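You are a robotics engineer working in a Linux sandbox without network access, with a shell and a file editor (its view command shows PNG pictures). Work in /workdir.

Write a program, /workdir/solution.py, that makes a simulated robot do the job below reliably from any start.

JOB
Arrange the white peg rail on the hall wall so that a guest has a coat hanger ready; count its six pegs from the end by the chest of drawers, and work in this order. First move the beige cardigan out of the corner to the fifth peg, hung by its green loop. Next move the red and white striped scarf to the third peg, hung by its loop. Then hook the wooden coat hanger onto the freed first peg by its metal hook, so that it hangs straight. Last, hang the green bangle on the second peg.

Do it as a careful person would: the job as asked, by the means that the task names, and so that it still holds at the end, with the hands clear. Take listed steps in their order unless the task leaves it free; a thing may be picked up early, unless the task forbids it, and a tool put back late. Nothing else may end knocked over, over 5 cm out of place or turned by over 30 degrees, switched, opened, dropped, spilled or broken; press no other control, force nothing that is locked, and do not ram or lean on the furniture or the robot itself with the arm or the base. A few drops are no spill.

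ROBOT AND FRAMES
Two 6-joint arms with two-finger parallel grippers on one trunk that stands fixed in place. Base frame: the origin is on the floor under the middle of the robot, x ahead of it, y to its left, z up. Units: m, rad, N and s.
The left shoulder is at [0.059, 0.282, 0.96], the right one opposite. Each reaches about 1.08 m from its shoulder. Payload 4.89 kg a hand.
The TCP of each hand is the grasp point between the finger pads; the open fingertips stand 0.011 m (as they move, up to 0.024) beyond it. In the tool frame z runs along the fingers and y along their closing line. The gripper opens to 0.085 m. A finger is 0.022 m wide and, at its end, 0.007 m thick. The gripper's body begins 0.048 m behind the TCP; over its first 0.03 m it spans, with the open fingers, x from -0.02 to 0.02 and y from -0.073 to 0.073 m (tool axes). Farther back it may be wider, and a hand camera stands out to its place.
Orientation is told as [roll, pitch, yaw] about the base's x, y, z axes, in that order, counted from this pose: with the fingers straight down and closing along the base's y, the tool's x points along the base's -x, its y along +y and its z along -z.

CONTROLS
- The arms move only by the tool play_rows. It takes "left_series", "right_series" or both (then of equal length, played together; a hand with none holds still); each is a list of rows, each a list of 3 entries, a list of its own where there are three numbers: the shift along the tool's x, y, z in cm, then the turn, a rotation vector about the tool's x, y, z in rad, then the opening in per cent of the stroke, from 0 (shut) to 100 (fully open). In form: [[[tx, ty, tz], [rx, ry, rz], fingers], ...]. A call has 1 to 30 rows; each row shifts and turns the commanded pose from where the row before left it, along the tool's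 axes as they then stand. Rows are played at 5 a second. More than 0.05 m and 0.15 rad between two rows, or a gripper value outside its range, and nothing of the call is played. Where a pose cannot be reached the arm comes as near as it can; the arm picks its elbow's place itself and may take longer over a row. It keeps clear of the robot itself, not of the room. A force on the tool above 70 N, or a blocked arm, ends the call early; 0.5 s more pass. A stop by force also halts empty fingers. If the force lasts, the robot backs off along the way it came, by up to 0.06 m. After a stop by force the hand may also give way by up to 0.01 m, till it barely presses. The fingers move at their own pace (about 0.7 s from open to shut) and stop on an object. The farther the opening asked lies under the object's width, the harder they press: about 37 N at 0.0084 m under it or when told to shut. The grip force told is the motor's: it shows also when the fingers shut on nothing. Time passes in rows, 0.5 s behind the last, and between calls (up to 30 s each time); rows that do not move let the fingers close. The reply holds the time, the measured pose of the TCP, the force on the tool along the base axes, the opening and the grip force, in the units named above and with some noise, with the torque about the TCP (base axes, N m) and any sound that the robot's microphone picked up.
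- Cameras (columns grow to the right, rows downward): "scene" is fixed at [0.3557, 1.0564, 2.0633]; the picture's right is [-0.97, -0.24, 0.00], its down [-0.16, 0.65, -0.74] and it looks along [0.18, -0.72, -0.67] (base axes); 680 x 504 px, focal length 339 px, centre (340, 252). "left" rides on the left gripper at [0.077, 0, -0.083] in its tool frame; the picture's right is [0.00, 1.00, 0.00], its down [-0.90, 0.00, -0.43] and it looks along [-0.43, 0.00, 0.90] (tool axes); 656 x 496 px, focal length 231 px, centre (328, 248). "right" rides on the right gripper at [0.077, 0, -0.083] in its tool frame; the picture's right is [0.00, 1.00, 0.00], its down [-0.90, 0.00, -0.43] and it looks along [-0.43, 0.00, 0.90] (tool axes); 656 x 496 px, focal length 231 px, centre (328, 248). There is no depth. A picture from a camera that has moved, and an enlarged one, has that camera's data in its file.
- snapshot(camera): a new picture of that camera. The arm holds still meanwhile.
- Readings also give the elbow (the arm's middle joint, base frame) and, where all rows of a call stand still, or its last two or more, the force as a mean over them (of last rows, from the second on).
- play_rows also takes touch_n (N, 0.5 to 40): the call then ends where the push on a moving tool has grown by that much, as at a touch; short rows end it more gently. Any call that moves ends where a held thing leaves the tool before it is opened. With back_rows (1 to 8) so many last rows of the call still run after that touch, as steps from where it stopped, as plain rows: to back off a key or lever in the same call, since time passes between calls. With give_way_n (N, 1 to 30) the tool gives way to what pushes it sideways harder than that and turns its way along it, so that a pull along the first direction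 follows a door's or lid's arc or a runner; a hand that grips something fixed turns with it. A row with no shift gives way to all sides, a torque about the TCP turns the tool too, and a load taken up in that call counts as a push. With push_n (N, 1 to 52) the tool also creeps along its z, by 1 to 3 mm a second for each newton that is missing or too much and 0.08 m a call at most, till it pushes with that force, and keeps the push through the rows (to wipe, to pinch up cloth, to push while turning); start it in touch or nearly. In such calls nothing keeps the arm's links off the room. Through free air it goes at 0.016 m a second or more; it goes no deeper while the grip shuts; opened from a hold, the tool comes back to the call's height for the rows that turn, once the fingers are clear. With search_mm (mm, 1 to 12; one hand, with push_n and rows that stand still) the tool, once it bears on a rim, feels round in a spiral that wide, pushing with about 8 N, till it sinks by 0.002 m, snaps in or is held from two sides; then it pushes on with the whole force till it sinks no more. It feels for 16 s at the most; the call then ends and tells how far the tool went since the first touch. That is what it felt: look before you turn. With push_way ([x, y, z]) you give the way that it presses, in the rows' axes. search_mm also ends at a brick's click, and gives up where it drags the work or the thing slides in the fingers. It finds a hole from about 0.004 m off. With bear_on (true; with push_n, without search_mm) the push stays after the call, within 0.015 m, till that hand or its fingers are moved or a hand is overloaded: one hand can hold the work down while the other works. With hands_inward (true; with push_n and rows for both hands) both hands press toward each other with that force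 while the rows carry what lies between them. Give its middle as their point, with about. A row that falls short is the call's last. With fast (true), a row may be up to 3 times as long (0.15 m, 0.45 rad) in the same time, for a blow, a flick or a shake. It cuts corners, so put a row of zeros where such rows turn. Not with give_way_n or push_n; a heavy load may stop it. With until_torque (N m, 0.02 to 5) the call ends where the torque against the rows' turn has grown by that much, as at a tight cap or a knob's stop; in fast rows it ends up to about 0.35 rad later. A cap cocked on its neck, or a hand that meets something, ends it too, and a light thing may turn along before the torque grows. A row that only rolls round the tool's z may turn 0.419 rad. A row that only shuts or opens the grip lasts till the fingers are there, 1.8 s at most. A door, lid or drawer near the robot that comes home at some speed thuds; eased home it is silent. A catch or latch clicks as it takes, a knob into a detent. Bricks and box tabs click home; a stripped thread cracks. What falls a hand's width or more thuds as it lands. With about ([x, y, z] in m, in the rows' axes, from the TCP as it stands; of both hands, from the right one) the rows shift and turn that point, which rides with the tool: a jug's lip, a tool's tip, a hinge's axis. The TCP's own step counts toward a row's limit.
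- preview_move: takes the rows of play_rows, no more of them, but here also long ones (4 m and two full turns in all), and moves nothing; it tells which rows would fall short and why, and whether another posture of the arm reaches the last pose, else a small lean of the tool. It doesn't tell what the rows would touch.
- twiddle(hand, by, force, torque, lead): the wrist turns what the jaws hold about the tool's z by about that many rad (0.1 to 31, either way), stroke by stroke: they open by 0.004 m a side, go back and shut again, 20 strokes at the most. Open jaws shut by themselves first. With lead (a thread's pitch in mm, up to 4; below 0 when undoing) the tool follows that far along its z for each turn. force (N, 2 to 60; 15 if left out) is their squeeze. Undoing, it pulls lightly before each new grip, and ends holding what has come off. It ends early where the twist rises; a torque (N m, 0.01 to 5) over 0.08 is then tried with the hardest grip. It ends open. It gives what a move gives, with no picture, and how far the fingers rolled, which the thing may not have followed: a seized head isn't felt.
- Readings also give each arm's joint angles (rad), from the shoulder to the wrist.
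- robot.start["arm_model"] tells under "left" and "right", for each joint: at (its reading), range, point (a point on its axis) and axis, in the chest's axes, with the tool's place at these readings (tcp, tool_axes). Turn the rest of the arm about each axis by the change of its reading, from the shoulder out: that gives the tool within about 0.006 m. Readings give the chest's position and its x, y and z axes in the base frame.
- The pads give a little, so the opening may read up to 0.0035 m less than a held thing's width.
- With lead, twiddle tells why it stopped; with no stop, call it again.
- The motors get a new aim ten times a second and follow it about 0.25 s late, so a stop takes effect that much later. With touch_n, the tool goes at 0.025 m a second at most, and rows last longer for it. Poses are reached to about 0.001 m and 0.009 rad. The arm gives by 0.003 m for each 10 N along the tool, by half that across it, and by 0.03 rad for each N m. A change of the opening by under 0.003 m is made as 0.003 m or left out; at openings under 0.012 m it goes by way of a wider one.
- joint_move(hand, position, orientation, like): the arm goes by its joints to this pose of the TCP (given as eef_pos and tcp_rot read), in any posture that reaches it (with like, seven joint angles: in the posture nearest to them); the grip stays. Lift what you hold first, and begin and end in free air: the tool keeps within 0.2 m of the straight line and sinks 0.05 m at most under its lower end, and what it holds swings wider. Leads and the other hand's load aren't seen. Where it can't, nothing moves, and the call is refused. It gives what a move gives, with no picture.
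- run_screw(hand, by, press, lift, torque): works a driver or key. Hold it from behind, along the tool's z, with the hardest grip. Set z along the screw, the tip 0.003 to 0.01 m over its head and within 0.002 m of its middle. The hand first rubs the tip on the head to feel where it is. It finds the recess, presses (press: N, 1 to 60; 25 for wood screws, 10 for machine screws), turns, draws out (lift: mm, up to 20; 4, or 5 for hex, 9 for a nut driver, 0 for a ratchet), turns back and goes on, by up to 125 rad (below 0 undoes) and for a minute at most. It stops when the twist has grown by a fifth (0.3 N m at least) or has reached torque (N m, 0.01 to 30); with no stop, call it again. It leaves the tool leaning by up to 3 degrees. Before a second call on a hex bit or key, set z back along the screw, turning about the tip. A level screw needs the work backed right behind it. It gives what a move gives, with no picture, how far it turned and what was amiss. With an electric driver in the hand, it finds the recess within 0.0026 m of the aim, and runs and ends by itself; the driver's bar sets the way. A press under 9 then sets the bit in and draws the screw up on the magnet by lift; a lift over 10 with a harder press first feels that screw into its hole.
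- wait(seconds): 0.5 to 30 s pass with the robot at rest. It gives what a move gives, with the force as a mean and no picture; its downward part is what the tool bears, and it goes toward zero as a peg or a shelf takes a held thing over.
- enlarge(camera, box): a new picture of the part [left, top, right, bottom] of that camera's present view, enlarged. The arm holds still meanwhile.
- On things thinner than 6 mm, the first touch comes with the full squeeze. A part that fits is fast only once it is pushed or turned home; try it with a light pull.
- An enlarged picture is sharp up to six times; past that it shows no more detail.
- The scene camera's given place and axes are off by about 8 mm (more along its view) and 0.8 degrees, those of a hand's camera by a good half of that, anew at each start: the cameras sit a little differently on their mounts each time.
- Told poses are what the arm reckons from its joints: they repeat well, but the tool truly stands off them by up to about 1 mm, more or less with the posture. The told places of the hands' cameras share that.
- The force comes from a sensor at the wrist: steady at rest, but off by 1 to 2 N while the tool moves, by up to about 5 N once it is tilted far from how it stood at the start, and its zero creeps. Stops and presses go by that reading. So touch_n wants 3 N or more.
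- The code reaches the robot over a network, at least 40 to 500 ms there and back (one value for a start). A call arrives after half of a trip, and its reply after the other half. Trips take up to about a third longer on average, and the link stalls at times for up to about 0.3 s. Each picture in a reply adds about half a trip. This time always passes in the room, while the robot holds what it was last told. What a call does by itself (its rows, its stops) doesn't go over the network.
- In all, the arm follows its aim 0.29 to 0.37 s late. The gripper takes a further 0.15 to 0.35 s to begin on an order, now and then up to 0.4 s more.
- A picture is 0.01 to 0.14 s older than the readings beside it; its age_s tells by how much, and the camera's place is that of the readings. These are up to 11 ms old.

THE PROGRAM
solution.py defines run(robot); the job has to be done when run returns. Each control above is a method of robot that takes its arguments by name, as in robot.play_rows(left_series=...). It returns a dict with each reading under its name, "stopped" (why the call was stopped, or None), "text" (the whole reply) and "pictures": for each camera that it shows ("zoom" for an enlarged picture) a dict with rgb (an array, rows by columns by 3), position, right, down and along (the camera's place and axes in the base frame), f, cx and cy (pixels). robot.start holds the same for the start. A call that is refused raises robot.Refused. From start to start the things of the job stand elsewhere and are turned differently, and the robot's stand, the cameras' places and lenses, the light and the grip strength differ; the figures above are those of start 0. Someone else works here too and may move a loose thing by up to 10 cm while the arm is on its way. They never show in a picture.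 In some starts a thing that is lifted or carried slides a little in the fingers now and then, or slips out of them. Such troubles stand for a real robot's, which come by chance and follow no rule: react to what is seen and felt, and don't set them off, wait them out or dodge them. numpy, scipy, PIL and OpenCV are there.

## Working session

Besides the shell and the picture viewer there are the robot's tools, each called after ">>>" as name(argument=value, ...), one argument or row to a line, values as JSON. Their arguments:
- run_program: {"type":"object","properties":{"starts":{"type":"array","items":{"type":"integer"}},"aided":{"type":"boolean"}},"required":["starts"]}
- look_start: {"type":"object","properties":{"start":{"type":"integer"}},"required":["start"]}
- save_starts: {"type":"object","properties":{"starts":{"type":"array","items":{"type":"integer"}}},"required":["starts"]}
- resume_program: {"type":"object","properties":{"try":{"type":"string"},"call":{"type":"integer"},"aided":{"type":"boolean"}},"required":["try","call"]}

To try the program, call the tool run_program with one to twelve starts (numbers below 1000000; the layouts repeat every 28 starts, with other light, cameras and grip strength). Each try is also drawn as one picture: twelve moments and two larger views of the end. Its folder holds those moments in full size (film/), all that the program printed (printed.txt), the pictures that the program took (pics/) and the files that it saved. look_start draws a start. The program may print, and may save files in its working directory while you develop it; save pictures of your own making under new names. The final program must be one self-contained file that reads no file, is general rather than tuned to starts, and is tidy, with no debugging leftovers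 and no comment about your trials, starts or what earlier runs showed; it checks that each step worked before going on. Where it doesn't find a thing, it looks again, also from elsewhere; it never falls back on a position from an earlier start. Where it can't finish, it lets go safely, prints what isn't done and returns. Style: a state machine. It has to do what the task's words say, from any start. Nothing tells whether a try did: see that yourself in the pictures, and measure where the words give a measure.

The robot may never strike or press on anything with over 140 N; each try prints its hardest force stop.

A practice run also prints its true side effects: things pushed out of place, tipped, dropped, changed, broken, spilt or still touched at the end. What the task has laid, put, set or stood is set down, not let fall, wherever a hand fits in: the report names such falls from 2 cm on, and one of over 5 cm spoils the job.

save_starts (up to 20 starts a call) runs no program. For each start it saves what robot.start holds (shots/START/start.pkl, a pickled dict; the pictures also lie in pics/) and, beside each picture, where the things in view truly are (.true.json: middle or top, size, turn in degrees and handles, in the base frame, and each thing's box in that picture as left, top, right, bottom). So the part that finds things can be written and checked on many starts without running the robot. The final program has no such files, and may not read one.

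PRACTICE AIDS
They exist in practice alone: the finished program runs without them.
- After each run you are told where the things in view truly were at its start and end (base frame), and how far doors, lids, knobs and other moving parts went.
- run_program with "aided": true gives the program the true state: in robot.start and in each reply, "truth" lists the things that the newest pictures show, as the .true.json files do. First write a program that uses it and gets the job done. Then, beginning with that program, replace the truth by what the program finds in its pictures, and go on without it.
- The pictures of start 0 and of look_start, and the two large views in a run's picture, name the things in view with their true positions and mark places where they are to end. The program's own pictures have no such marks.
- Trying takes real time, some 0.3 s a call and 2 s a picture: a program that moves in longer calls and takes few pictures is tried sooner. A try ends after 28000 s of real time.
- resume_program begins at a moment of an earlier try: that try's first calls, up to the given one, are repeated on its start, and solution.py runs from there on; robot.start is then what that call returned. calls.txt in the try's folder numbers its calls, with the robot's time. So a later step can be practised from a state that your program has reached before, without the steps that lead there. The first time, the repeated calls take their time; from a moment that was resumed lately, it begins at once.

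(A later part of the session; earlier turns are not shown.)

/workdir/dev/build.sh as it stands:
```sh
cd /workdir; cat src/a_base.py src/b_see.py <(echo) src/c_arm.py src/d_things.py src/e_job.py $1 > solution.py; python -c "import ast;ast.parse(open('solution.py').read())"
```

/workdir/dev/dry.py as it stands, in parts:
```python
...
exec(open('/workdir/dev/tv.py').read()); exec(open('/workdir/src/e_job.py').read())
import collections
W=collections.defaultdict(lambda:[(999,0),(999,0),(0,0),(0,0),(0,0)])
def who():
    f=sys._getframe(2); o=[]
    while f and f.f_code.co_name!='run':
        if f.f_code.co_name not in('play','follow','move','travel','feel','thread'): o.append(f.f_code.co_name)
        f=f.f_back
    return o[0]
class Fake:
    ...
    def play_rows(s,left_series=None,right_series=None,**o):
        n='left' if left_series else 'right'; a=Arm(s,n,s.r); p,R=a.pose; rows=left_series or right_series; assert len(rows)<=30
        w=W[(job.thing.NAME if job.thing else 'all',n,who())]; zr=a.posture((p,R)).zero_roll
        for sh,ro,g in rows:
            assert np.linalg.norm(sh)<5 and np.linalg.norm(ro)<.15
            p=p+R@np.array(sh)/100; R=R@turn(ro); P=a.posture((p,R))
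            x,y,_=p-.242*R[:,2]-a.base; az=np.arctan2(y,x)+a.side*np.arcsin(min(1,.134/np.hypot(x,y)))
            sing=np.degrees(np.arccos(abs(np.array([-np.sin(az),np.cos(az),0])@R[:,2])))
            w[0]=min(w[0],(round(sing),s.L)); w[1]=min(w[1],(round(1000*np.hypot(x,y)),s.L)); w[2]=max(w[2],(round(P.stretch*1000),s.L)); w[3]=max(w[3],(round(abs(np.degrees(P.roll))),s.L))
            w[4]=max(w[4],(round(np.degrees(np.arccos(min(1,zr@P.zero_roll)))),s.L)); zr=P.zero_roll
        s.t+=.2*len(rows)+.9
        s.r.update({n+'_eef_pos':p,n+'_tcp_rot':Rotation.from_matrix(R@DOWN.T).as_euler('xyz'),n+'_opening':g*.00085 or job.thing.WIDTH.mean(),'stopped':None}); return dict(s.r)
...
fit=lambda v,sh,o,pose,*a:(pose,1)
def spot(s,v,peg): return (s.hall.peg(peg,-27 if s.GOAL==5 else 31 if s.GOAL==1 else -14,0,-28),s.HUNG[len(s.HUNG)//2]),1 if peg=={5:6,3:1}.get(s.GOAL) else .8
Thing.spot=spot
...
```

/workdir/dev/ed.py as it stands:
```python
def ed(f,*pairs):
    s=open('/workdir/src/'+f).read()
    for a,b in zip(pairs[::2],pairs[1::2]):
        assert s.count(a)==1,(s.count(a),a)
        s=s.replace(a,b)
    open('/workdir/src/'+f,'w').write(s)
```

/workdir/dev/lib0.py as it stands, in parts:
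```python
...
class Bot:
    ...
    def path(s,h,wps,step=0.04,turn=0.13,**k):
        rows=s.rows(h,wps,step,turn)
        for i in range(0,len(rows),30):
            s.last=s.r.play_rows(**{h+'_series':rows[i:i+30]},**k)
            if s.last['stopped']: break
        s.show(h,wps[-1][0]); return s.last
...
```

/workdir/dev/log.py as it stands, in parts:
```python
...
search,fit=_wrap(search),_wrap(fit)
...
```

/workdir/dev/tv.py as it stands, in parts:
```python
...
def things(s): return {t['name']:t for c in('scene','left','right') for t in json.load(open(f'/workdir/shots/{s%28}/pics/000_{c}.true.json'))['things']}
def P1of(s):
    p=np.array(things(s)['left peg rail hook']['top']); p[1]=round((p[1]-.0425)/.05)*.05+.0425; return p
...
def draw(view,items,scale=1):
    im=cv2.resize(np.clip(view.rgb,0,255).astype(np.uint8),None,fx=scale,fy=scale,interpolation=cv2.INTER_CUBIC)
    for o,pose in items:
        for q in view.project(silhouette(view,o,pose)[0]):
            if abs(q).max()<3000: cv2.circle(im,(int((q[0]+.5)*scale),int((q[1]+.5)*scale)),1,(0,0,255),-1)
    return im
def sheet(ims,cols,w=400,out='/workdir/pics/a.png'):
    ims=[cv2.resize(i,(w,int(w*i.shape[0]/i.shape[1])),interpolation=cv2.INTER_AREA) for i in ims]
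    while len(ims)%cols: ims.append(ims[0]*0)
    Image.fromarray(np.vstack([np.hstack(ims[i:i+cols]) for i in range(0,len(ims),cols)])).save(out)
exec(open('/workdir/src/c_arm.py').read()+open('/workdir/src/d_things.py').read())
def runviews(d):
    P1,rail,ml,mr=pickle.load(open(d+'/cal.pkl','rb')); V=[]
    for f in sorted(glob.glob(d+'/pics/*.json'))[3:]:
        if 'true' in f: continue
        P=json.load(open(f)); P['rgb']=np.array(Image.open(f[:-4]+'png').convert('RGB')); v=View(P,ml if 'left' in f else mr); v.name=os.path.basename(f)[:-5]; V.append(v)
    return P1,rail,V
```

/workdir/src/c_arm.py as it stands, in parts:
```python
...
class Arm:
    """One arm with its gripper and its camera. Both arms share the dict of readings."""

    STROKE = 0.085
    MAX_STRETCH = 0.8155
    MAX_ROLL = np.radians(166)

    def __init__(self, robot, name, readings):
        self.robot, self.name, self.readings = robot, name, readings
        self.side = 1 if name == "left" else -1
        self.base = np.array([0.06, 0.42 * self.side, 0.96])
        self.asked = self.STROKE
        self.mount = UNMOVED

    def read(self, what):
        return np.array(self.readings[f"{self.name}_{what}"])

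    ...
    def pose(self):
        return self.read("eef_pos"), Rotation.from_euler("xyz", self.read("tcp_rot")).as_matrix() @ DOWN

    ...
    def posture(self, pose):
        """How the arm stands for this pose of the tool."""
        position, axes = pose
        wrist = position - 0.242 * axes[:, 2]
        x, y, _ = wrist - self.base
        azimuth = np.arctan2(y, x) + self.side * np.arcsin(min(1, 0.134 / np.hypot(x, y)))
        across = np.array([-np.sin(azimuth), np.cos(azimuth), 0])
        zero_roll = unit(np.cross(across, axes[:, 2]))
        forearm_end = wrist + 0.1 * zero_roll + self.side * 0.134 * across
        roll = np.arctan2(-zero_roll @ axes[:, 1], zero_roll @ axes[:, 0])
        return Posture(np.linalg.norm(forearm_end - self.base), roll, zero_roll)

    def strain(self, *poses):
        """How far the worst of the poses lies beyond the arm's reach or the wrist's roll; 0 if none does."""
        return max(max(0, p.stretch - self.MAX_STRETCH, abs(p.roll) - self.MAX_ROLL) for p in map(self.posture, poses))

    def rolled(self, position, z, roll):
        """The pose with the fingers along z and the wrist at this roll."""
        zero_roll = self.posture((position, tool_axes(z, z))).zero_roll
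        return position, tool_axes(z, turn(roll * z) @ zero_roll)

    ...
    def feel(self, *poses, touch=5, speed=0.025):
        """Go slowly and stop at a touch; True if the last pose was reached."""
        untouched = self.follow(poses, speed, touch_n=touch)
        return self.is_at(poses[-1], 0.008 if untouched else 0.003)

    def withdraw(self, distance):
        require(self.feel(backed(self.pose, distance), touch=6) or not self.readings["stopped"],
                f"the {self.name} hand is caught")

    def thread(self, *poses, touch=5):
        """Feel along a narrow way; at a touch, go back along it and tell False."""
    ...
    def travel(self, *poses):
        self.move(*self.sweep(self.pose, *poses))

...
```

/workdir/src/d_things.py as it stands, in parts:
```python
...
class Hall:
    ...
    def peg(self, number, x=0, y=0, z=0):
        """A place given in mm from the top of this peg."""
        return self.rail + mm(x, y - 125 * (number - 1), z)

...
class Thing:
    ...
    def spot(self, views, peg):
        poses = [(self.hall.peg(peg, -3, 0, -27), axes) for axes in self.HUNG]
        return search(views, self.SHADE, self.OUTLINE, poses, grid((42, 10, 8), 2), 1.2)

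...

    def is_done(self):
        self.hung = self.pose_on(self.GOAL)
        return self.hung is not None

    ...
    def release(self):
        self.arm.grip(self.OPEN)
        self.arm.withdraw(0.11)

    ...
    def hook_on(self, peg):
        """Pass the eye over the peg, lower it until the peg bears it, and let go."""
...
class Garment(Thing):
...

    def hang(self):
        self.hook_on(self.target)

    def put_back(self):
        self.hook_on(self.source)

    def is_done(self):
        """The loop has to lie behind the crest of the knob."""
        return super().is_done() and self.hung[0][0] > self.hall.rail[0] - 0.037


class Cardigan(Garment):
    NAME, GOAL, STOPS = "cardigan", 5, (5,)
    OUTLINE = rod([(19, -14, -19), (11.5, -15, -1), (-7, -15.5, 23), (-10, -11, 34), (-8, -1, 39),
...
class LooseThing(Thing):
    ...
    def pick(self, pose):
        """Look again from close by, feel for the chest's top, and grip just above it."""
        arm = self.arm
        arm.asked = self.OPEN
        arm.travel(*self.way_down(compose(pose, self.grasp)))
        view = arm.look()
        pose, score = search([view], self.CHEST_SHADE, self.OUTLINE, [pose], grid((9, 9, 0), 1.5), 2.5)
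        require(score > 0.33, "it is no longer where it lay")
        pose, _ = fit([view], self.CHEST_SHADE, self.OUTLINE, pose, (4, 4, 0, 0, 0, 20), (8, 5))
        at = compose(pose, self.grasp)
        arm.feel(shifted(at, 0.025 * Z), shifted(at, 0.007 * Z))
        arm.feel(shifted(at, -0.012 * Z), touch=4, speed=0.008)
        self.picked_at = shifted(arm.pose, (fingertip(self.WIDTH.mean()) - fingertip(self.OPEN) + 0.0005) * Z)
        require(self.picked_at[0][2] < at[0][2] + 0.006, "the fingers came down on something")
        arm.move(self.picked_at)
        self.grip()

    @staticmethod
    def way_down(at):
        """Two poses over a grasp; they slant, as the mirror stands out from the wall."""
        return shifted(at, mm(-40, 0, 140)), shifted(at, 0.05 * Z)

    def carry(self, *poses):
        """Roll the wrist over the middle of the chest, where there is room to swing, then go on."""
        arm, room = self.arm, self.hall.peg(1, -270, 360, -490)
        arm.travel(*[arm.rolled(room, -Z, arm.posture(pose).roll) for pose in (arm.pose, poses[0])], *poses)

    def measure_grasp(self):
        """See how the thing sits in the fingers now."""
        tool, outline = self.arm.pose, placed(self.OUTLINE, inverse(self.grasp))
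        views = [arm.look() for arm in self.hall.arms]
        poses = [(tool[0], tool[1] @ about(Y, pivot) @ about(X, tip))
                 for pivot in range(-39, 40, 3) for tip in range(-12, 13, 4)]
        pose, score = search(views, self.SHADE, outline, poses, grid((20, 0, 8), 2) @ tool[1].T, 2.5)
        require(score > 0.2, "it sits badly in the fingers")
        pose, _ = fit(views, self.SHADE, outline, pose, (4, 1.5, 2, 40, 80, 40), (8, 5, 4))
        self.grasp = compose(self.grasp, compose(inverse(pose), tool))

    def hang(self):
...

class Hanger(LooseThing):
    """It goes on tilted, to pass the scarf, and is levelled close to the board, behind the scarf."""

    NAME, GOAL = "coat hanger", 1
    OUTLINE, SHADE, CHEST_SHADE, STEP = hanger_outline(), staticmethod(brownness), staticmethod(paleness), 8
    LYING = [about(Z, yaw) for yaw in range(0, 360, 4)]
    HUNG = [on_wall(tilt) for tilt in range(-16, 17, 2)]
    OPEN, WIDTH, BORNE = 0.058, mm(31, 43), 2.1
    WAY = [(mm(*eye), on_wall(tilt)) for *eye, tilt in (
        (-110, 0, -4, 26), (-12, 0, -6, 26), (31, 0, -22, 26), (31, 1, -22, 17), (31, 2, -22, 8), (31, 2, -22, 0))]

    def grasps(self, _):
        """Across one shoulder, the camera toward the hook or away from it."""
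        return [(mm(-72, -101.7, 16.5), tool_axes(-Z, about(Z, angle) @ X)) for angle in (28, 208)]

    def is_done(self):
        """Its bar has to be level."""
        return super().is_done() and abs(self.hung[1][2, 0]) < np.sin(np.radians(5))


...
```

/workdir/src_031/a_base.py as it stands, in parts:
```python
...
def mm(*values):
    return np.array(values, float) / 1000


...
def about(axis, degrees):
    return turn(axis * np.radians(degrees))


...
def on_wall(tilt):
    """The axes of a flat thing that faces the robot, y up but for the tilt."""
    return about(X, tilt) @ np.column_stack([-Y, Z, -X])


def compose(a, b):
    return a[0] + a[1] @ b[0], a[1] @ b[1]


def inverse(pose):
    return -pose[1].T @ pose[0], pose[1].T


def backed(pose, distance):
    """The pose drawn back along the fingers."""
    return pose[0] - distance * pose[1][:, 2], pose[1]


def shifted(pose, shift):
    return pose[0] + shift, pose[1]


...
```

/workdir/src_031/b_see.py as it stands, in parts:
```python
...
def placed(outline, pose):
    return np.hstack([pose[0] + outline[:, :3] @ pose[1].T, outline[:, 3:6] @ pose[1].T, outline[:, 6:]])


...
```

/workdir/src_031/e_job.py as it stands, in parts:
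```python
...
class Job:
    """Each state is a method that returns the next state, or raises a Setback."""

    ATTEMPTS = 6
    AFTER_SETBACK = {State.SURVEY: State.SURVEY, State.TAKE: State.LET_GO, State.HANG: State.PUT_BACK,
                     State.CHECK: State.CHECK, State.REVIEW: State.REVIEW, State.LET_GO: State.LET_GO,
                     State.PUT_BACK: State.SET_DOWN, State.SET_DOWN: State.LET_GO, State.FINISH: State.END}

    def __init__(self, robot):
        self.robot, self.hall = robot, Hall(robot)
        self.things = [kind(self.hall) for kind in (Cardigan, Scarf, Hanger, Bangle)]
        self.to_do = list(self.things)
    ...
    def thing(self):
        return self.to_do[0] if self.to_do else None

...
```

```bash
cd /workdir && python - <<'E'
import sys; sys.path.insert(0,'dev')
from ed import ed
ed('d_things.py','HUNG = [on_wall(tilt) for tilt in range(-16, 17, 2)]','HUNG = [about(Z, yaw) @ on_wall(tilt) for yaw in range(-12, 31, 6) for tilt in range(-15, 16, 3)]',
'''        """Its bar has to be level."""
        return super().is_done() and abs(self.hung[1][2, 0]) < np.sin(np.radians(5))''',
'''        """Its bar has to be level and to lie along the wall."""
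        return super().is_done() and all(abs(self.hung[1][[0, 2], 0]) < np.sin(np.radians([12, 5])))''',
'''        self.grasp = compose(self.grasp, compose(inverse(pose), tool))
''','''        seen = compose(self.grasp, compose(inverse(pose), tool))
        left_askew = compose((np.zeros(3), self.grasp[1] @ seen[1].T), seen)
        past_knob = shifted(self.WAY[1], self.hall.peg(self.GOAL))
        self.grasp = min(seen, left_askew, key=lambda grasp: self.arm.strain(compose(past_knob, grasp)))
''','"""See how the thing sits in the fingers now."""','"""See how the thing sits in the fingers now; a turn in them is made up for where the arm\'s reach allows."""')
ed('e_job.py','ATTEMPTS = 6','ATTEMPTS = 10')
E
cat > dev/t9.py <<'E'
exec(open('/workdir/dev/tv.py').read())
P1,rail,V=runviews('/workdir/runs/031_start41'); V={v.name[:3]:v for v in V}
class H: left=None; peg=lambda s,n,x=0,y=0,z=0: rail+mm(x,y-125*(n-1),z)
h=Hanger(H()); ims=[]
for a,b in (('111','113'),('113','115'),('115','118')):
    t=time.time(); vs=[V[a],V[b]]; p,s=h.spot(vs,1); q,sh=fit(vs,h.SHADE,h.OUTLINE,p,(4,4,4,40,40,40),(4,3))
    print(s,sh,(q[0]-P1)*1000,np.degrees(Rotation.from_matrix(q[1]).as_euler('xyz')),time.time()-t); ims.append(draw(V[a],[(h.OUTLINE,q)]))
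sheet(ims+[draw(V['094'],[])],2,600)
E
python dev/t9.py; bash dev/build.sh dev/log.py
```

```text
0.6627981764712693 0.7264150943396226 [-14.6   0.2 -22.8] [ 86.9   2.6 -69.9] 5.524966478347778
0.664777587253598 0.7169811320754716 [-14.7  -0.1 -22.8] [ 86.7   2.7 -69.8] 5.185573577880859
0.6002916410571171 0.6367924528301887 [-17.5   1.2 -22.9] [ 87.2   2.6 -69.9] 5.892095327377319
```

View /workdir/pics/a.png

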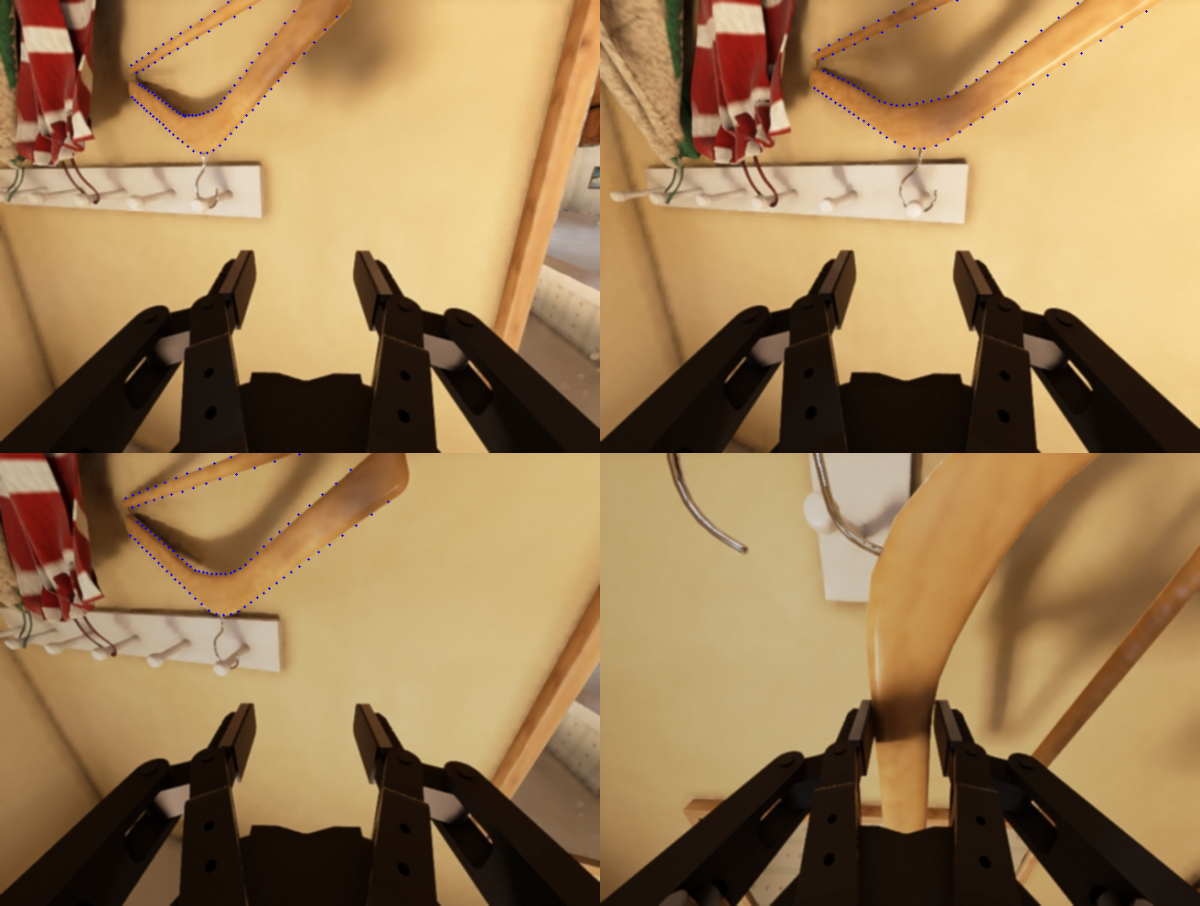

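>>> run_program(
  starts=[39,40,41,2,14,5],
  aided=true,
)

```text
start 39: the program ran to its end; ended at 475 s after 201 calls; force stops 0; side effects: bangle tipped; picture: runs/032_start39/film.png
truly, at the start (base frame, m): cardigan middle [0.701, -0.46, 1.118], turned 86.0 degrees; fifth peg rail hook top [0.746, -0.307, 1.563], turned -90.0 degrees; scarf middle [0.733, 0.182, 1.116], turned -90.0 degrees; third peg rail hook top [0.746, -0.057, 1.563], turned -90.0 degrees; wooden hanger middle [0.438, 0.642, 0.807], turned -95.0 degrees; left peg rail hook top [0.746, 0.193, 1.563], turned -90.0 degrees; bangle middle [0.679, 0.678, 0.806], turned 22.0 degrees; second peg rail hook top [0.746, 0.068, 1.563], turned -90.0 degrees
truly, at the end (base frame, m): cardigan middle [0.702, -0.331, 1.112], turned 86.0 degrees; fifth peg rail hook top [0.746, -0.307, 1.563], turned -90.0 degrees; scarf middle [0.729, -0.066, 1.116], turned -89.0 degrees; third peg rail hook top [0.746, -0.057, 1.563], turned -90.0 degrees; wooden hanger middle [0.77, 0.191, 1.446], turned -89.0 degrees; left peg rail hook top [0.746, 0.193, 1.563], turned -90.0 degrees; bangle middle [0.733, 0.069, 1.532], turned -112.0 degrees; second peg rail hook top [0.746, 0.068, 1.563], turned -90.0 degrees
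truly, parts that move: erase key slides from 0 (shut) to 4 (open) mm: -0 at the start, -0 to -0 on the way, -0 at the end; play key slides from 0 (shut) to 4 (open) mm: -0 at the start, -0 to -0 on the way, -0 at the end; speaker key slides from 0 (shut) to 4 (open) mm: -0 at the start, -0 to -0 on the way, -0 at the end; phone pound key slides from 0 (shut) to 4 (open) mm: -0 at the start, -0 to -0 on the way, -0 at the end; phone nine key slides from 0 (shut) to 4 (open) mm: -0 at the start, -0 to -0 on the way, -0 at the end; phone six key slides from 0 (shut) to 4 (open) mm: -0 at the start, -0 to -0 on the way, -0 at the end
HANG bangle: the left arm did not get through: stopped in row 1 (left hand): the held thing left the tool; the commanded pose is now the measured one
HANG bangle: the left arm did not get through: stopped in row 5 (left hand): the held thing left the tool; the commanded pose is now the measured one
HANG bangle: the left arm did not get through: stopped in row 7 (left hand): the held thing left the tool; the commanded pose is now the measured one

start 40: the program ran to its end; ended at 372 s after 164 calls; force stops 0; side effects: none; picture: runs/032_start40/film.png
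truly, at the start (base frame, m): cardigan middle [0.801, -0.51, 1.118], turned 86.0 degrees; fifth peg rail hook top [0.846, -0.357, 1.563], turned -90.0 degrees; scarf middle [0.833, 0.132, 1.116], turned -90.0 degrees; third peg rail hook top [0.846, -0.107, 1.563], turned -90.0 degrees; wooden hanger middle [0.648, 0.7, 0.807], turned -87.0 degrees; left peg rail hook top [0.846, 0.143, 1.563], turned -90.0 degrees; bangle middle [0.842, 0.602, 0.806], turned 61.0 degrees; second peg rail hook top [0.846, 0.018, 1.563], turned -90.0 degrees
truly, at the end (base frame, m): cardigan middle [0.804, -0.386, 1.112], turned 91.0 degrees; fifth peg rail hook top [0.846, -0.357, 1.563], turned -90.0 degrees; scarf middle [0.828, -0.111, 1.116], turned -90.0 degrees; third peg rail hook top [0.846, -0.107, 1.563], turned -90.0 degrees; wooden hanger middle [0.864, 0.141, 1.447], turned -89.0 degrees; left peg rail hook top [0.846, 0.143, 1.563], turned -90.0 degrees; bangle middle [0.844, 0.017, 1.53], turned 81.0 degrees; second peg rail hook top [0.846, 0.018, 1.563], turned -90.0 degrees
truly, parts that move: play key slides from 0 (shut) to 4 (open) mm: -0 at the start, -0 to -0 on the way, -0 at the end; speaker key slides from 0 (shut) to 4 (open) mm: -0 at the start, -0 to -0 on the way, -0 at the end; erase key slides from 0 (shut) to 4 (open) mm: -0 at the start, -0 to -0 on the way, -0 at the end; phone six key slides from 0 (shut) to 4 (open) mm: -0 at the start, -0 to -0 on the way, -0 at the end; phone nine key slides from 0 (shut) to 4 (open) mm: -0 at the start, -0 to -0 on the way, -0 at the end; phone three key slides from 0 (shut) to 4 (open) mm: -0 at the start, -0 to -0 on the way, -0 at the end; phone pound key slides from 0 (shut) to 4 (open) mm: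 -0 at the start, -0 to -0 on the way, -0 at the end; phone five key slides from 0 (shut) to 4 (open) mm: -0 at the start, -0 to -0 on the way, -0 at the end
TAKE bangle: it is no longer where it lay
HANG bangle: the left arm did not get through: stopped in row 15 (left hand): the held thing left the tool; the commanded pose is now the measured one

start 41: the program ran to its end; ended at 381 s after 160 calls; force stops 0; side effects: none; picture: runs/032_start41/film.png
truly, at the start (base frame, m): cardigan middle [0.701, -0.56, 1.118], turned 86.0 degrees; fifth peg rail hook top [0.746, -0.408, 1.563], turned -90.0 degrees; scarf middle [0.733, 0.082, 1.116], turned -90.0 degrees; third peg rail hook top [0.746, -0.158, 1.563], turned -90.0 degrees; wooden hanger middle [0.439, 0.47, 0.807], turned 90.0 degrees; left peg rail hook top [0.746, 0.092, 1.563], turned -90.0 degrees; bangle middle [0.679, 0.309, 0.806], turned -87.0 degrees; second peg rail hook top [0.746, -0.033, 1.563], turned -90.0 degrees
truly, at the end (base frame, m): cardigan middle [0.703, -0.432, 1.116], turned 86.0 degrees; fifth peg rail hook top [0.746, -0.408, 1.563], turned -90.0 degrees; scarf middle [0.728, -0.16, 1.116], turned -90.0 degrees; third peg rail hook top [0.746, -0.158, 1.563], turned -90.0 degrees; wooden hanger middle [0.772, 0.092, 1.446], turned -90.0 degrees; left peg rail hook top [0.746, 0.092, 1.563], turned -90.0 degrees; bangle middle [0.756, -0.034, 1.529], turned -82.0 degrees; second peg rail hook top [0.746, -0.033, 1.563], turned -90.0 degrees
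truly, parts that move: hall chest top right drawer slides from 0 (shut) to 320 (open) mm: 0 at the start, 0 to 0 on the way, 0 at the end; hall chest middle right drawer slides from 0 (shut) to 320 (open) mm: 0 at the start, 0 to 0 on the way, 0 at the end
HANG coat hanger: the left arm did not get through: stopped in row 7 (left hand): the held thing left the tool; the commanded pose is now the measured one

start 2: the program ran to its end; ended at 508 s after 212 calls; force stops 0; side effects: bangle tipped; picture: runs/032_start2/film.png
truly, at the start (base frame, m): cardigan middle [0.751, -0.46, 1.118], turned 86.0 degrees; fifth peg rail hook top [0.796, -0.307, 1.563], turned -90.0 degrees; scarf middle [0.783, 0.182, 1.116], turned -90.0 degrees; third peg rail hook top [0.796, -0.057, 1.563], turned -90.0 degrees; wooden hanger middle [0.489, 0.57, 0.807], turned 90.0 degrees; left peg rail hook top [0.796, 0.193, 1.563], turned -90.0 degrees; bangle middle [0.791, 0.561, 0.806], turned 31.0 degrees; second peg rail hook top [0.796, 0.068, 1.563], turned -90.0 degrees
truly, at the end (base frame, m): cardigan middle [0.751, -0.332, 1.112], turned 86.0 degrees; fifth peg rail hook top [0.796, -0.307, 1.563], turned -90.0 degrees; scarf middle [0.781, -0.058, 1.116], turned -90.0 degrees; third peg rail hook top [0.796, -0.057, 1.563], turned -90.0 degrees; wooden hanger middle [0.819, 0.191, 1.447], turned -91.0 degrees; left peg rail hook top [0.796, 0.193, 1.563], turned -90.0 degrees; bangle middle [0.784, 0.068, 1.532], turned 75.0 degrees; second peg rail hook top [0.796, 0.068, 1.563], turned -90.0 degrees
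HANG coat hanger: the left arm did not get through: stopped in row 11 (left hand): the held thing left the tool; the commanded pose is now the measured one
TAKE bangle: it is no longer where it lay
HANG bangle: the left arm did not get through: stopped in row 12 (left hand): the held thing left the tool; the commanded pose is now the measured one
HANG bangle: the left arm did not get through: stopped in row 12 (left hand): the held thing left the tool; the commanded pose is now the measured one

start 14: the program ran to its end; ended at 322 s after 148 calls; force stops 0; side effects: bangle tipped; picture: runs/032_start14/film.png
truly, at the start (base frame, m): cardigan middle [0.851, -0.61, 1.118], turned 86.0 degrees; fifth peg rail hook top [0.896, -0.457, 1.563], turned -90.0 degrees; scarf middle [0.883, 0.032, 1.116], turned -90.0 degrees; third peg rail hook top [0.896, -0.207, 1.563], turned -90.0 degrees; wooden hanger middle [0.583, 0.406, 0.807], turned 94.0 degrees; left peg rail hook top [0.896, 0.043, 1.563], turned -90.0 degrees; bangle middle [0.785, 0.499, 0.806], turned 46.0 degrees; second peg rail hook top [0.896, -0.082, 1.563], turned -90.0 degrees
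truly, at the end (base frame, m): cardigan middle [0.852, -0.483, 1.115], turned 86.0 degrees; fifth peg rail hook top [0.896, -0.457, 1.563], turned -90.0 degrees; scarf middle [0.878, -0.212, 1.116], turned -94.0 degrees; third peg rail hook top [0.896, -0.207, 1.563], turned -90.0 degrees; wooden hanger middle [0.922, 0.042, 1.446], turned -91.0 degrees; left peg rail hook top [0.896, 0.043, 1.563], turned -90.0 degrees; bangle middle [0.892, -0.085, 1.531], turned 62.0 degrees; second peg rail hook top [0.896, -0.082, 1.563], turned -90.0 degrees
TAKE bangle: it is no longer where it lay

start 5: the program ran to its end; ended at 289 s after 136 calls; force stops 0; side effects: bangle tipped; picture: runs/032_start5/film.png
truly, at the start (base frame, m): cardigan middle [0.701, -0.46, 1.118], turned 86.0 degrees; fifth peg rail hook top [0.746, -0.307, 1.563], turned -90.0 degrees; scarf middle [0.733, 0.182, 1.116], turned -90.0 degrees; third peg rail hook top [0.746, -0.057, 1.563], turned -90.0 degrees; wooden hanger middle [0.432, 0.675, 0.807], turned -76.0 degrees; left peg rail hook top [0.746, 0.193, 1.563], turned -90.0 degrees; bangle middle [0.707, 0.577, 0.806], turned 101.0 degrees; second peg rail hook top [0.746, 0.068, 1.563], turned -90.0 degrees
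truly, at the end (base frame, m): cardigan middle [0.703, -0.334, 1.115], turned 86.0 degrees; fifth peg rail hook top [0.746, -0.307, 1.563], turned -90.0 degrees; scarf middle [0.731, -0.058, 1.118], turned -90.0 degrees; third peg rail hook top [0.746, -0.057, 1.563], turned -90.0 degrees; wooden hanger middle [0.77, 0.19, 1.446], turned -89.0 degrees; left peg rail hook top [0.746, 0.193, 1.563], turned -90.0 degrees; bangle middle [0.737, 0.068, 1.532], turned 62.0 degrees; second peg rail hook top [0.746, 0.068, 1.563], turned -90.0 degrees
truly, parts that move: hall chest top right drawer slides from 0 (shut) to 320 (open) mm: 0 at the start, 0 to 0 on the way, 0 at the end; erase key slides from 0 (shut) to 4 (open) mm: -0 at the start, -0 to -0 on the way, -0 at the end; play key slides from 0 (shut) to 4 (open) mm: -0 at the start, -0 to -0 on the way, -0 at the end; hall chest middle right drawer slides from 0 (shut) to 320 (open) mm: 0 at the start, 0 to 0 on the way, 0 at the end; speaker key slides from 0 (shut) to 4 (open) mm: -0 at the start, -0 to -0 on the way, -0 at the end; phone pound key slides from 0 (shut) to 4 (open) mm: -0 at the start, -0 to -0 on the way, -0 at the end; phone nine key slides from 0 (shut) to 4 (open) mm: -0 at the start, -0 to -0 on the way, -0 at the end; phone six key slides from 0 (shut) to 4 (open) mm: -0 at the start, -0 to -0 on the way, -0 at the end
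```

```bash
cd /workdir && python dev/sm.py 032; for s in 39 2 40; do echo $s; grep -E 'grip<grip<pick|move<hang|travel<carry' runs/032_start$s/log.txt | sed -E 's/ +/ /g; s/\[ /[/g; s/F \[[^]]*\]//' | cut -c1-125; done
```

```text
032_start14 R0,-0,2 .86 (-27,-1,-27) G63.9 STOP@22:feel<hook_on<hang S11/6N .76 (-14,-0,-30) .98 (-16,-2,-28) G58.0 S7/5N .96 (-18,0,-28) f.89 p.68 G37.2 m.54 slide[1,-0,2 1,-5,-1]e[3,1,1] S10/3N .72 (31,3,-29 t-0.6 h236) f.97 p.14 f.97 p.93 G9.6 m.58 slide[2,3,1 -2,4,0]e[-1,1,4] S1/3N .78 (0,-4,-32) .76 (-14,0,-33) .97 (-18,-0,-29) .69 (32,2,-28 t-0.4 -90.4])
032_start2 R-1,1,0 .86 (-27,-0,-27) G63.8 S9/6N .80 (-12,7,-35) .97 (-14,0,-27) G58.9 S5/4N .96 (-16,5,-28) f.85 p.61 G37.2 STOP@71:move<hang<hang .05 .04 .07 f.92 p.61 G37.6 m.49 slide[3,-0,1 4,-9,-0]e[2,1,1] S7/5N .69 (27,2,-28 t-2.3 h253) f.90 p.08 f.77 p.93 G5.7 STOP@136:move<travel<carry .23 .23 .20 f.96 p.93 G8.4 STOP@158:move<hang<hang .24 .24 .20 f.98 p.91 G6.8 m.62 slide[2,1,-2 -2,5,-1]e[-1,4,4] S3/2N .77 (-20,7,-31) .80 (-12,8,-36) .95 (-16,6,-28) .67 (26,3,-28 t-2.3 -89.8])
032_start39 R-1,1,-1 .69 (-26,-0,-28) G63.9 S8/4N .68 (-11,4,-38) .97 (-14,-0,-28) G58.5 S4/3N .97 (-16,2,-27) f.89 p.45 G36.7 m.56 slide[18,1,4 5,-24,-0]e[2,-1,1] S6/3N .75 (30,2,-29 t-2.4 h252) f.98 p.92 G5.6 STOP@103:move<travel<carry .26 .23 .21 f.97 p.91 G6.0 STOP@125:move<hang<hang .27 .24 .22 f.95 p.94 G4.8 STOP@147:move<hang<hang .26 .22 .19 f.98 p.92 G8.8 m.47 slide[1,1,-1 -0,2,0]e[-0,2,3] S2/4N .79 (-20,8,-32) .67 (-10,4,-38) .97 (-16,2,-28) .76 (27,2,-28 t-2.3 -88.3])
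032_start40 R-1,0,-1 .74 (-27,0,-28) G63.9 S4/6N .73 (-13,10,-37) .97 (-15,-0,-28) G58.8 S4/5N .96 (-17,3,-28) f.92 p.54 G37.2 m.57 slide[8,-1,0 1,-6,-0]e[1,1,1] S7/4N .86 (23,2,-29 t-2.1 h248) f.96 p.17 f.47 f.98 p.93 G7.2 STOP@111:move<travel<carry .24 .22 .19 f.95 p.94 G9.3 m.70 slide[-3,3,-2 1,1,-0]e[-3,-1,1] S2/3N .77 (-6,2,-33) .73 (-14,10,-37) .96 (-17,3,-27) .84 (25,1,-29 t-2.0 -89.2])
032_start41 R-1,1,-0 .81 (-28,1,-27) G64.0 STOP@22:feel<hook_on<hang S8/4N .75 (-17,2,-32) .98 (-13,0,-28) G58.8 S6/7N .97 (-17,6,-28) f.81 p.61 G37.2 STOP@71:move<hang<hang .08 .04 .06 f.87 p.61 G37.2 m.44 slide[-0,-2,-0 -5,-2,-1]e[2,1,1] S8/4N .82 (30,2,-29 t-0.4 h238) f.97 p.91 G9.2 m.68 slide[-2,2,-4 1,3,0]e[-4,-1,-0] S2/3N .82 (12,-1,-34) .72 (-17,2,-31) .95 (-16,6,-28) .81 (30,2,-30 t-0.5 -89.6])
032_start5 R-2,-0,1 .82 (-28,-1,-27) G64.0 STOP@22:feel<hook_on<hang S9/7N .77 (-15,-1,-31) .97 (-15,-1,-28) G58.1 S4/5N .94 (-19,4,-27) f.93 p.58 G37.6 m.42 slide[0,-1,3 -1,-1,0]e[3,-2,2] S6/4N .78 (27,1,-29 t-2.2 h252) f.95 p.91 G7.9 m.58 slide[-1,2,-0 -1,3,0]e[-2,-1,2] S2/2N .74 (-17,3,-32) .75 (-16,0,-33) .94 (-18,3,-27) .74 (28,1,-29 t-2.2 -88.8])
39
68 160s l grip<grip<pick [-319.4 532.7 -739.4]  op 36.7 | true [-307. 449.5 -756. ] -95.0 0 h14 
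69 163s l move<hang<hang [-359.9 532.6 -599.9]  op 36.7 | true [-347. 449.5 -616. ] -95.0 0 h15 
70 170s l move<travel<carry [-245.2 291.9 -153.6]  op 36.7 | true [-197. 214.5 -160. ] -68.0 80 h341 
71 173s l move<travel<carry [-126.8 109.9 -65.3]  op 36.7 | true [-80. 34.5 -82. ] -64.0 96 h394 
101 247s l grip<grip<pick [-96.8 483. -737.9]  op 5.6 | true [-65. 484.5 -757. ] 21.0 0 h12 
102 250s l move<hang<hang [-136.9 483. -598.8]  op 0.0 | true [-106. 482.5 -723. ] 22.0 0 h12 
103 251s l move<travel<carry [-140.6 479.7 -595.2]  op 0.0 | true [-107. 482.5 -757. ] 22.0 0 h12 STOP stopped in row 1 (left
124 299s l grip<grip<pick [-138. 479.4 -738. ]  op 6.0 | true [-106. 480.5 -757. ] 19.0 0 h12 
125 301s l move<hang<hang [-142.1 479.9 -679.4]  op 0.0 | true [-114. 476.5 -757. ] 27.0 0 h12 STOP stopped in row 5 (left ha
146 349s l grip<grip<pick [-144.1 474. -738. ]  op 4.8 | true [-112. 473.5 -757. ] 22.0 0 h12 
147 351s l move<hang<hang [-157.7 473.7 -656.2]  op 0.0 | true [-123. 486.5 -757. ] -1.0 0 h12 STOP stopped in row 7 (left ha
168 398s l grip<grip<pick [-152.9 482.5 -738. ]  op 8.8 | true [-121. 482.5 -757. ] -7.0 1 h13 
169 401s l move<hang<hang [-193.4 483.6 -597.9]  op 8.8 | true [-161. 483.5 -617. ] -7.0 1 h13 
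170 408s l move<travel<carry [-224.1 174. -85.4]  op 8.3 | true [-209. 154.5 -58. ] -100.0 92 h105 
171 411s l move<travel<carry [-114.3 -103.2 -41.2]  op 6.8 | true [-107. -125.5 -13. ] -121.0 95 h106 
2
70 160s l grip<grip<pick [-292.2 304.4 -739.5]  op 37.2 | true [-308. 377.5 -756. ] 90.0 0 h14 
71 163s l move<hang<hang [-325.8 305.3 -616. ]  op 0.0 | true [-327. 371.5 -756. ] 92.0 0 h14 STOP stopped in row 11 (left ha
92 227s l grip<grip<pick [-310.2 299.4 -739.5]  op 37.6 | true [-328. 371.5 -756. ] 92.0 0 h14 
93 231s l move<hang<hang [-350.5 298.8 -599.4]  op 37.6 | true [-368. 371.5 -616. ] 91.0 0 h17 
94 238s l move<travel<carry [-271.9 362.1 -490.2]  op 37.2 | true [-273. 287.5 -511. ] -102.0 4 h44 
95 244s l move<travel<carry [-127.8 111.8 -64.4]  op 37.2 | true [-100. 39.5 -81. ] -81.0 94 h395 
134 337s l grip<grip<pick [-119.3 376.2 -738.1]  op 5.7 | true [-88. 374.5 -757. ] 25.0 0 h12 
135 340s l move<hang<hang [-160.1 376.5 -599.2]  op 5.7 | true [-129. 374.5 -618. ] 25.0 0 h12 
136 344s l move<travel<carry [-257.8 324.7 -311.6]  op 0.0 | true [-200. 426.5 -740. ] 164.0 155 h55 STOP stopped in row 12 (
157 388s l grip<grip<pick [-224.7 428.1 -738.2]  op 8.4 | true [-193. 428.5 -757. ] -169.0 180 h13 
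158 391s l move<hang<hang [-263.4 427.4 -603.5]  op 0.0 STOP stopped in row 12 (left hand): the held thing left the tool; the
179 436s l grip<grip<pick [-249.3 423. -738.1]  op 6.8 | true [-217. 423.5 -757. ] -163.0 180 h12 
180 440s l move<hang<hang [-290.3 422.9 -598.1]  op 6.8 | true [-258. 424.5 -617. ] -163.0 180 h12 
181 447s l move<travel<carry [-207.4 101.7 -73.8]  op 4.6 | true [-194. 80.5 -46. ] 58.0 87 h84 
182 450s l move<travel<carry [-109.4 -105.5 -41.6]  op 4.6 | true [-102. -128.5 -13. ] 32.0 85 h84 
40
66 150s l grip<grip<pick [-219.9 635.4 -739.6]  op 37.2 | true [-198. 557.5 -756. ] -87.0 0 h14 
67 153s l move<hang<hang [-259.8 634.5 -599.7]  op 37.2 | true [-238. 557.5 -616. ] -87.0 0 h16 
68 160s l move<travel<carry [-215.2 177.3 -78.4]  op 36.9 | true [-193. 98.5 -96. ] -85.0 92 h397 
69 162s l move<travel<carry [-127.9 109.4 -64. ]  op 36.9 | true [-105. 30.5 -81. ] -85.0 92 h396 
109 254s l grip<grip<pick [-53.9 542.7 -737.5]  op 7.2 | true [-21. 543.5 -756. ] 61.0 2 h17 
110 257s l move<hang<hang [-94.1 543.1 -597.4]  op 7.2 | true [-61. 544.5 -615. ] 61.0 2 h16 
111 260s l move<travel<carry [-256.6 322.5 -313.3]  op 0.0 | true [-157. 420.5 -752. ] 131.0 6 h21 STOP stopped in row 15 (le
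132 303s l grip<grip<pick [-187. 420.2 -737.9]  op 9.3 | true [-155. 419.5 -757. ] 128.0 0 h12 
133 306s l move<hang<hang [-227.3 419.6 -599.5]  op 9.3 | true [-195. 418.5 -619. ] 128.0 1 h14 
134 313s l move<travel<carry [-178.3 -38.7 -52.7]  op 8.1 | true [-169. -61.5 -24. ] 66.0 94 h78 
135 315s l move<travel<carry [-108.5 -104.5 -40.9]  op 8.1 | true [-101. -127.5 -12. ] 63.0 95 h79 
```

```bash
cd /workdir && python - <<'E'
exec(open('/workdir/dev/tv.py').read())
sheet([np.array(Image.open(f'/workdir/shots/{s}/pics/000_scene.png').convert('RGB')) for s in (5,14)],2,600)
print([ (L,tuple(np.round((np.array(things(L)['bangle']['centre'])-P1of(L))[:2]*1000).astype(int).tolist()),tuple(np.round((np.array(things(L)['wooden hanger']['centre'])-P1of(L))[:2]*1000).astype(int).tolist())) for L in range(28)])
E
```

```text
[(0, (-121, 177), (-264, 498)), (1, (-129, 474), (-307, 378)), (2, (-5, 369), (-307, 377)), (3, (-356, 250), (-208, 594)), (4, (-212, 197), (-330, 504)), (5, (-39, 384), (-314, 483)), (6, (-83, 226), (-225, 429)), (7, (-72, 288), (-307, 377)), (8, (-76, 320), (-321, 446)), (9, (-57, 430), (-293, 310)), (10, (-120, 398), (-307, 377)), (11, (-67, 486), (-308, 450)), (12, (-4, 459), (-198, 557)), (13, (-67, 216), (-307, 377)), (14, (-111, 456), (-313, 364)), (15, (-97, 438), (-307, 378)), (16, (-23, 451), (-251, 498)), (17, (-77, 324), (-325, 455)), (18, (-11, 290), (-313, 356)), (19, (-62, 398), (-326, 340)), (20, (-112, 196), (-248, 526)), (21, (1, 392), (-341, 425)), (22, (-23, 163), (-307, 378)), (23, (-4, 414), (-282, 388)), (24, (-238, 227), (-234, 492)), (25, (-49, 235), (-333, 420)), (26, (-129, 365), (-307, 377)), (27, (-168, 226), (-273, 605))]
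```

View /workdir/pics/a.png

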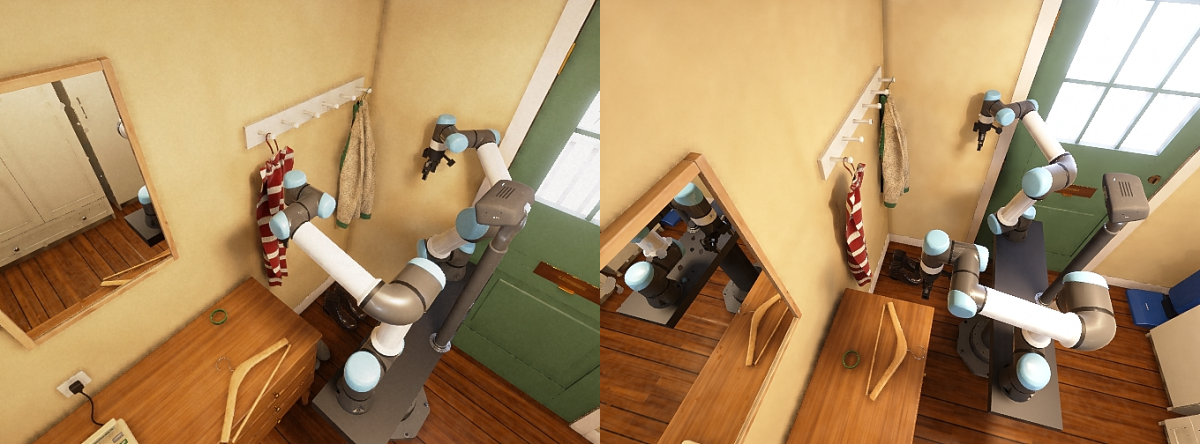

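```bash
cd /workdir && python - <<'E'
import sys; sys.path.insert(0,'dev')
from ed import ed
ed('c_arm.py','''    def withdraw(self, distance):
''','''    def withdraw(self, distance):
        """Draw back along the fingers, as far as leaves the wrist room before the shoulder."""
        position, axes = self.pose
        distance = np.clip((position[0] - 0.3) / max(axes[0, 2], 0.01) - self.HAND_LENGTH, 0.002, distance)
''','wrist = position - 0.242 * axes[:, 2]','wrist = position - self.HAND_LENGTH * axes[:, 2]','    STROKE = 0.085\n','    STROKE = 0.085\n    HAND_LENGTH = 0.242\n')
s=open('src/d_things.py').read()
a=s.index('    @staticmethod\n    def way_down'); b=s.index('    def measure_grasp')
s=s[:a]+'''    @staticmethod
    def over(at):
        """Two poses over a grasp, the lower first; they slant, as the mirror stands out from the wall."""
        return shifted(at, 0.05 * Z), shifted(at, mm(-40, 0, 140))

    def way_up(self):
        """From where it lay to before its peg. The hand is levelled over the middle of the chest."""
        before = self.way(self.GOAL)[0]
        level = self.arm.rolled(self.hall.peg(1, -170, 380, -420), X, self.arm.posture(before).roll)
        return [self.over(self.picked_at)[0], level, backed(before, 0.07), before]

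'''+s[b:]
a=s.index('    def hang(self):\n        if not self.hung'); b=s.index('\n\nclass Hanger')
s=s[:a]+'''    def hang(self):
        if not self.hung:
            self.arm.travel(*self.way_up())
        self.measure_grasp()
        self.hook_on(self.GOAL)

    def put_back(self):
        way = self.way_up()
        nearest = np.argmin([np.linalg.norm(position - self.arm.pose[0]) for position, _ in way])
        self.arm.travel(*way[nearest::-1])
        self.arm.feel(self.picked_at)
        self.release()
'''+s[b:]
open('src/d_things.py','w').write(s)
ed('d_things.py','arm.travel(*self.way_down(compose(pose, self.grasp)))','arm.travel(*self.over(compose(pose, self.grasp))[::-1])',
'''    def is_done(self):
        """Its bar''','''    def way_up(self):
        """The wrist rolls first, where the hanger has room to swing round."""
        low, level, *rest = super().way_up()
        room = self.hall.peg(1, -270, 380, -520)
        swing = [self.arm.rolled(room, -Z, self.arm.posture(pose).roll) for pose in (low, level)]
        return [*self.over(self.picked_at), *swing, level, *rest]

    def is_done(self):
        """Its bar''')
s=open('dev/dry.py').read()
s=s.replace("            w[4]=max","""            if job.thing and job.thing.GOAL==1 and n=='left' and g==0 and p[2]>P1[2]-.65 and who()=='hang':
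                q=placed(job.thing.OUTLINE,compose((p,R),inverse(job.thing.grasp)))[:,:3]-P1; EXT.append([q[:,0].max(),q[:,1].min(),q[:,2].min() if R[0,2]>.05 else 0,np.hypot(*(q+P1-a.base)[:,:2].T).min()])
            w[4]=max""").replace("import collections","import collections; EXT=[]")+"print(np.min(EXT,0)*1000,np.max(EXT,0)*1000)\n"
open('dev/dry.py','w').write(s)
E
python dev/dry.py | grep -E 'hang |withdraw|^\['; bash dev/build.sh dev/log.py
```

```text
Not done: the coat hanger does not hang on peg 1.
Not done: the bangle does not hang on peg 2.
Not done: the coat hanger does not hang on peg 1.
Not done: the bangle does not hang on peg 2.
Not done: the coat hanger does not hang on peg 1.
Not done: the bangle does not hang on peg 2.
Not done: the coat hanger does not hang on peg 1.
Not done: the bangle does not hang on peg 2.
Not done: the coat hanger does not hang on peg 1.
Not done: the bangle does not hang on peg 2.
Not done: the coat hanger does not hang on peg 1.
Not done: the bangle does not hang on peg 2.
Not done: the coat hanger does not hang on peg 1.
Not done: the bangle does not hang on peg 2.
Not done: the coat hanger does not hang on peg 1.
Not done: the bangle does not hang on peg 2.
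Not done: the coat hanger does not hang on peg 1.
Not done: the bangle does not hang on peg 2.
Not done: the coat hanger does not hang on peg 1.
Not done: the bangle does not hang on peg 2.
Not done: the coat hanger does not hang on peg 1.
Not done: the bangle does not hang on peg 2.
Not done: the coat hanger does not hang on peg 1.
Not done: the bangle does not hang on peg 2.
Not done: the coat hanger does not hang on peg 1.
Not done: the bangle does not hang on peg 2.
Not done: the coat hanger does not hang on peg 1.
Not done: the bangle does not hang on peg 2.
Not done: the coat hanger does not hang on peg 1.
Not done: the bangle does not hang on peg 2.
Not done: the coat hanger does not hang on peg 1.
Not done: the bangle does not hang on peg 2.
Not done: the coat hanger does not hang on peg 1.
Not done: the bangle does not hang on peg 2.
Not done: the coat hanger does not hang on peg 1.
Not done: the bangle does not hang on peg 2.
Not done: the coat hanger does not hang on peg 1.
Not done: the bangle does not hang on peg 2.
Not done: the coat hanger does not hang on peg 1.
Not done: the bangle does not hang on peg 2.
Not done: the coat hanger does not hang on peg 1.
Not done: the bangle does not hang on peg 2.
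Not done: the coat hanger does not hang on peg 1.
Not done: the bangle does not hang on peg 2.
Not done: the coat hanger does not hang on peg 1.
Not done: the bangle does not hang on peg 2.
Not done: the coat hanger does not hang on peg 1.
Not done: the bangle does not hang on peg 2.
Not done: the coat hanger does not hang on peg 1.
Not done: the bangle does not hang on peg 2.
Not done: the coat hanger does not hang on peg 1.
Not done: the bangle does not hang on peg 2.
Not done: the coat hanger does not hang on peg 1.
Not done: the bangle does not hang on peg 2.
Not done: the coat hanger does not hang on peg 1.
Not done: the bangle does not hang on peg 2.
cardigan right withdraw (73, 5) (330, 0) (736, 14) (0, 27) (0, 27)
scarf left withdraw (78, 0) (461, 5) (808, 20) (1, 27) (0, 27)
coat hanger left hang (35, 5) (258, 5) (682, 14) (107, 16) (8, 26)
coat hanger left withdraw (72, 0) (381, 5) (763, 14) (118, 27) (0, 27)
scarf right withdraw (55, 14) (446, 4) (741, 14) (4, 14) (0, 14)
[-354.1 -115.1 -620.6  136.2] [ -0.9 563.2   0.  736.3]
```

```bash
cd /workdir && sed -i 's/s.HUNG\[len(s.HUNG)\/\/2\])/on_wall(0) if s.GOAL<3 else np.eye(3))/' dev/dry.py && sed -i 's/EXT.append(\[q\[:,0\].max(),/EXT.append([s.L\/1000,p[2]-P1[2],q[:,0].max(),/' dev/dry.py && cat >> dev/dry.py <<'E'
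EXT=np.array(EXT)*1000; print(EXT[EXT[:,5].argsort()[:4]],EXT[(-EXT[:,2]).argsort()[:2]])
E
python dev/dry.py | grep -E 'hang |withdraw|\[' | head -20
```

```text
cardigan right withdraw (73, 5) (330, 0) (736, 14) (0, 27) (0, 27)
scarf left withdraw (78, 0) (461, 5) (808, 20) (1, 27) (0, 27)
coat hanger left hang (35, 5) (258, 5) (682, 14) (107, 16) (8, 26)
coat hanger left withdraw (72, 0) (381, 5) (763, 14) (118, 27) (0, 27)
bangle left hang (36, 5) (233, 3) (769, 14) (126, 11) (8, 13)
bangle left withdraw (66, 2) (390, 5) (816, 14) (120, 26) (0, 27)
scarf right withdraw (55, 14) (446, 4) (741, 14) (4, 14) (0, 14)
[   0.  -637.4 -354.1 -115.1 -620.6  136.2] [ 27.  -63.8  -0.9 563.2   0.  736.3]
[[   0.  -520.  -165.4  310.6    0.   136.2]
 [  26.  -520.  -158.5  316.     0.   136.4]
 [  13.  -520.  -158.5  316.     0.   136.4]
 [  26.  -520.  -169.   307.7    0.   137.7]] [[   6.  -520.    -0.9  255.9    0.   332.2]
 [   6.  -520.   -12.1  230.5    0.   331.7]]
```

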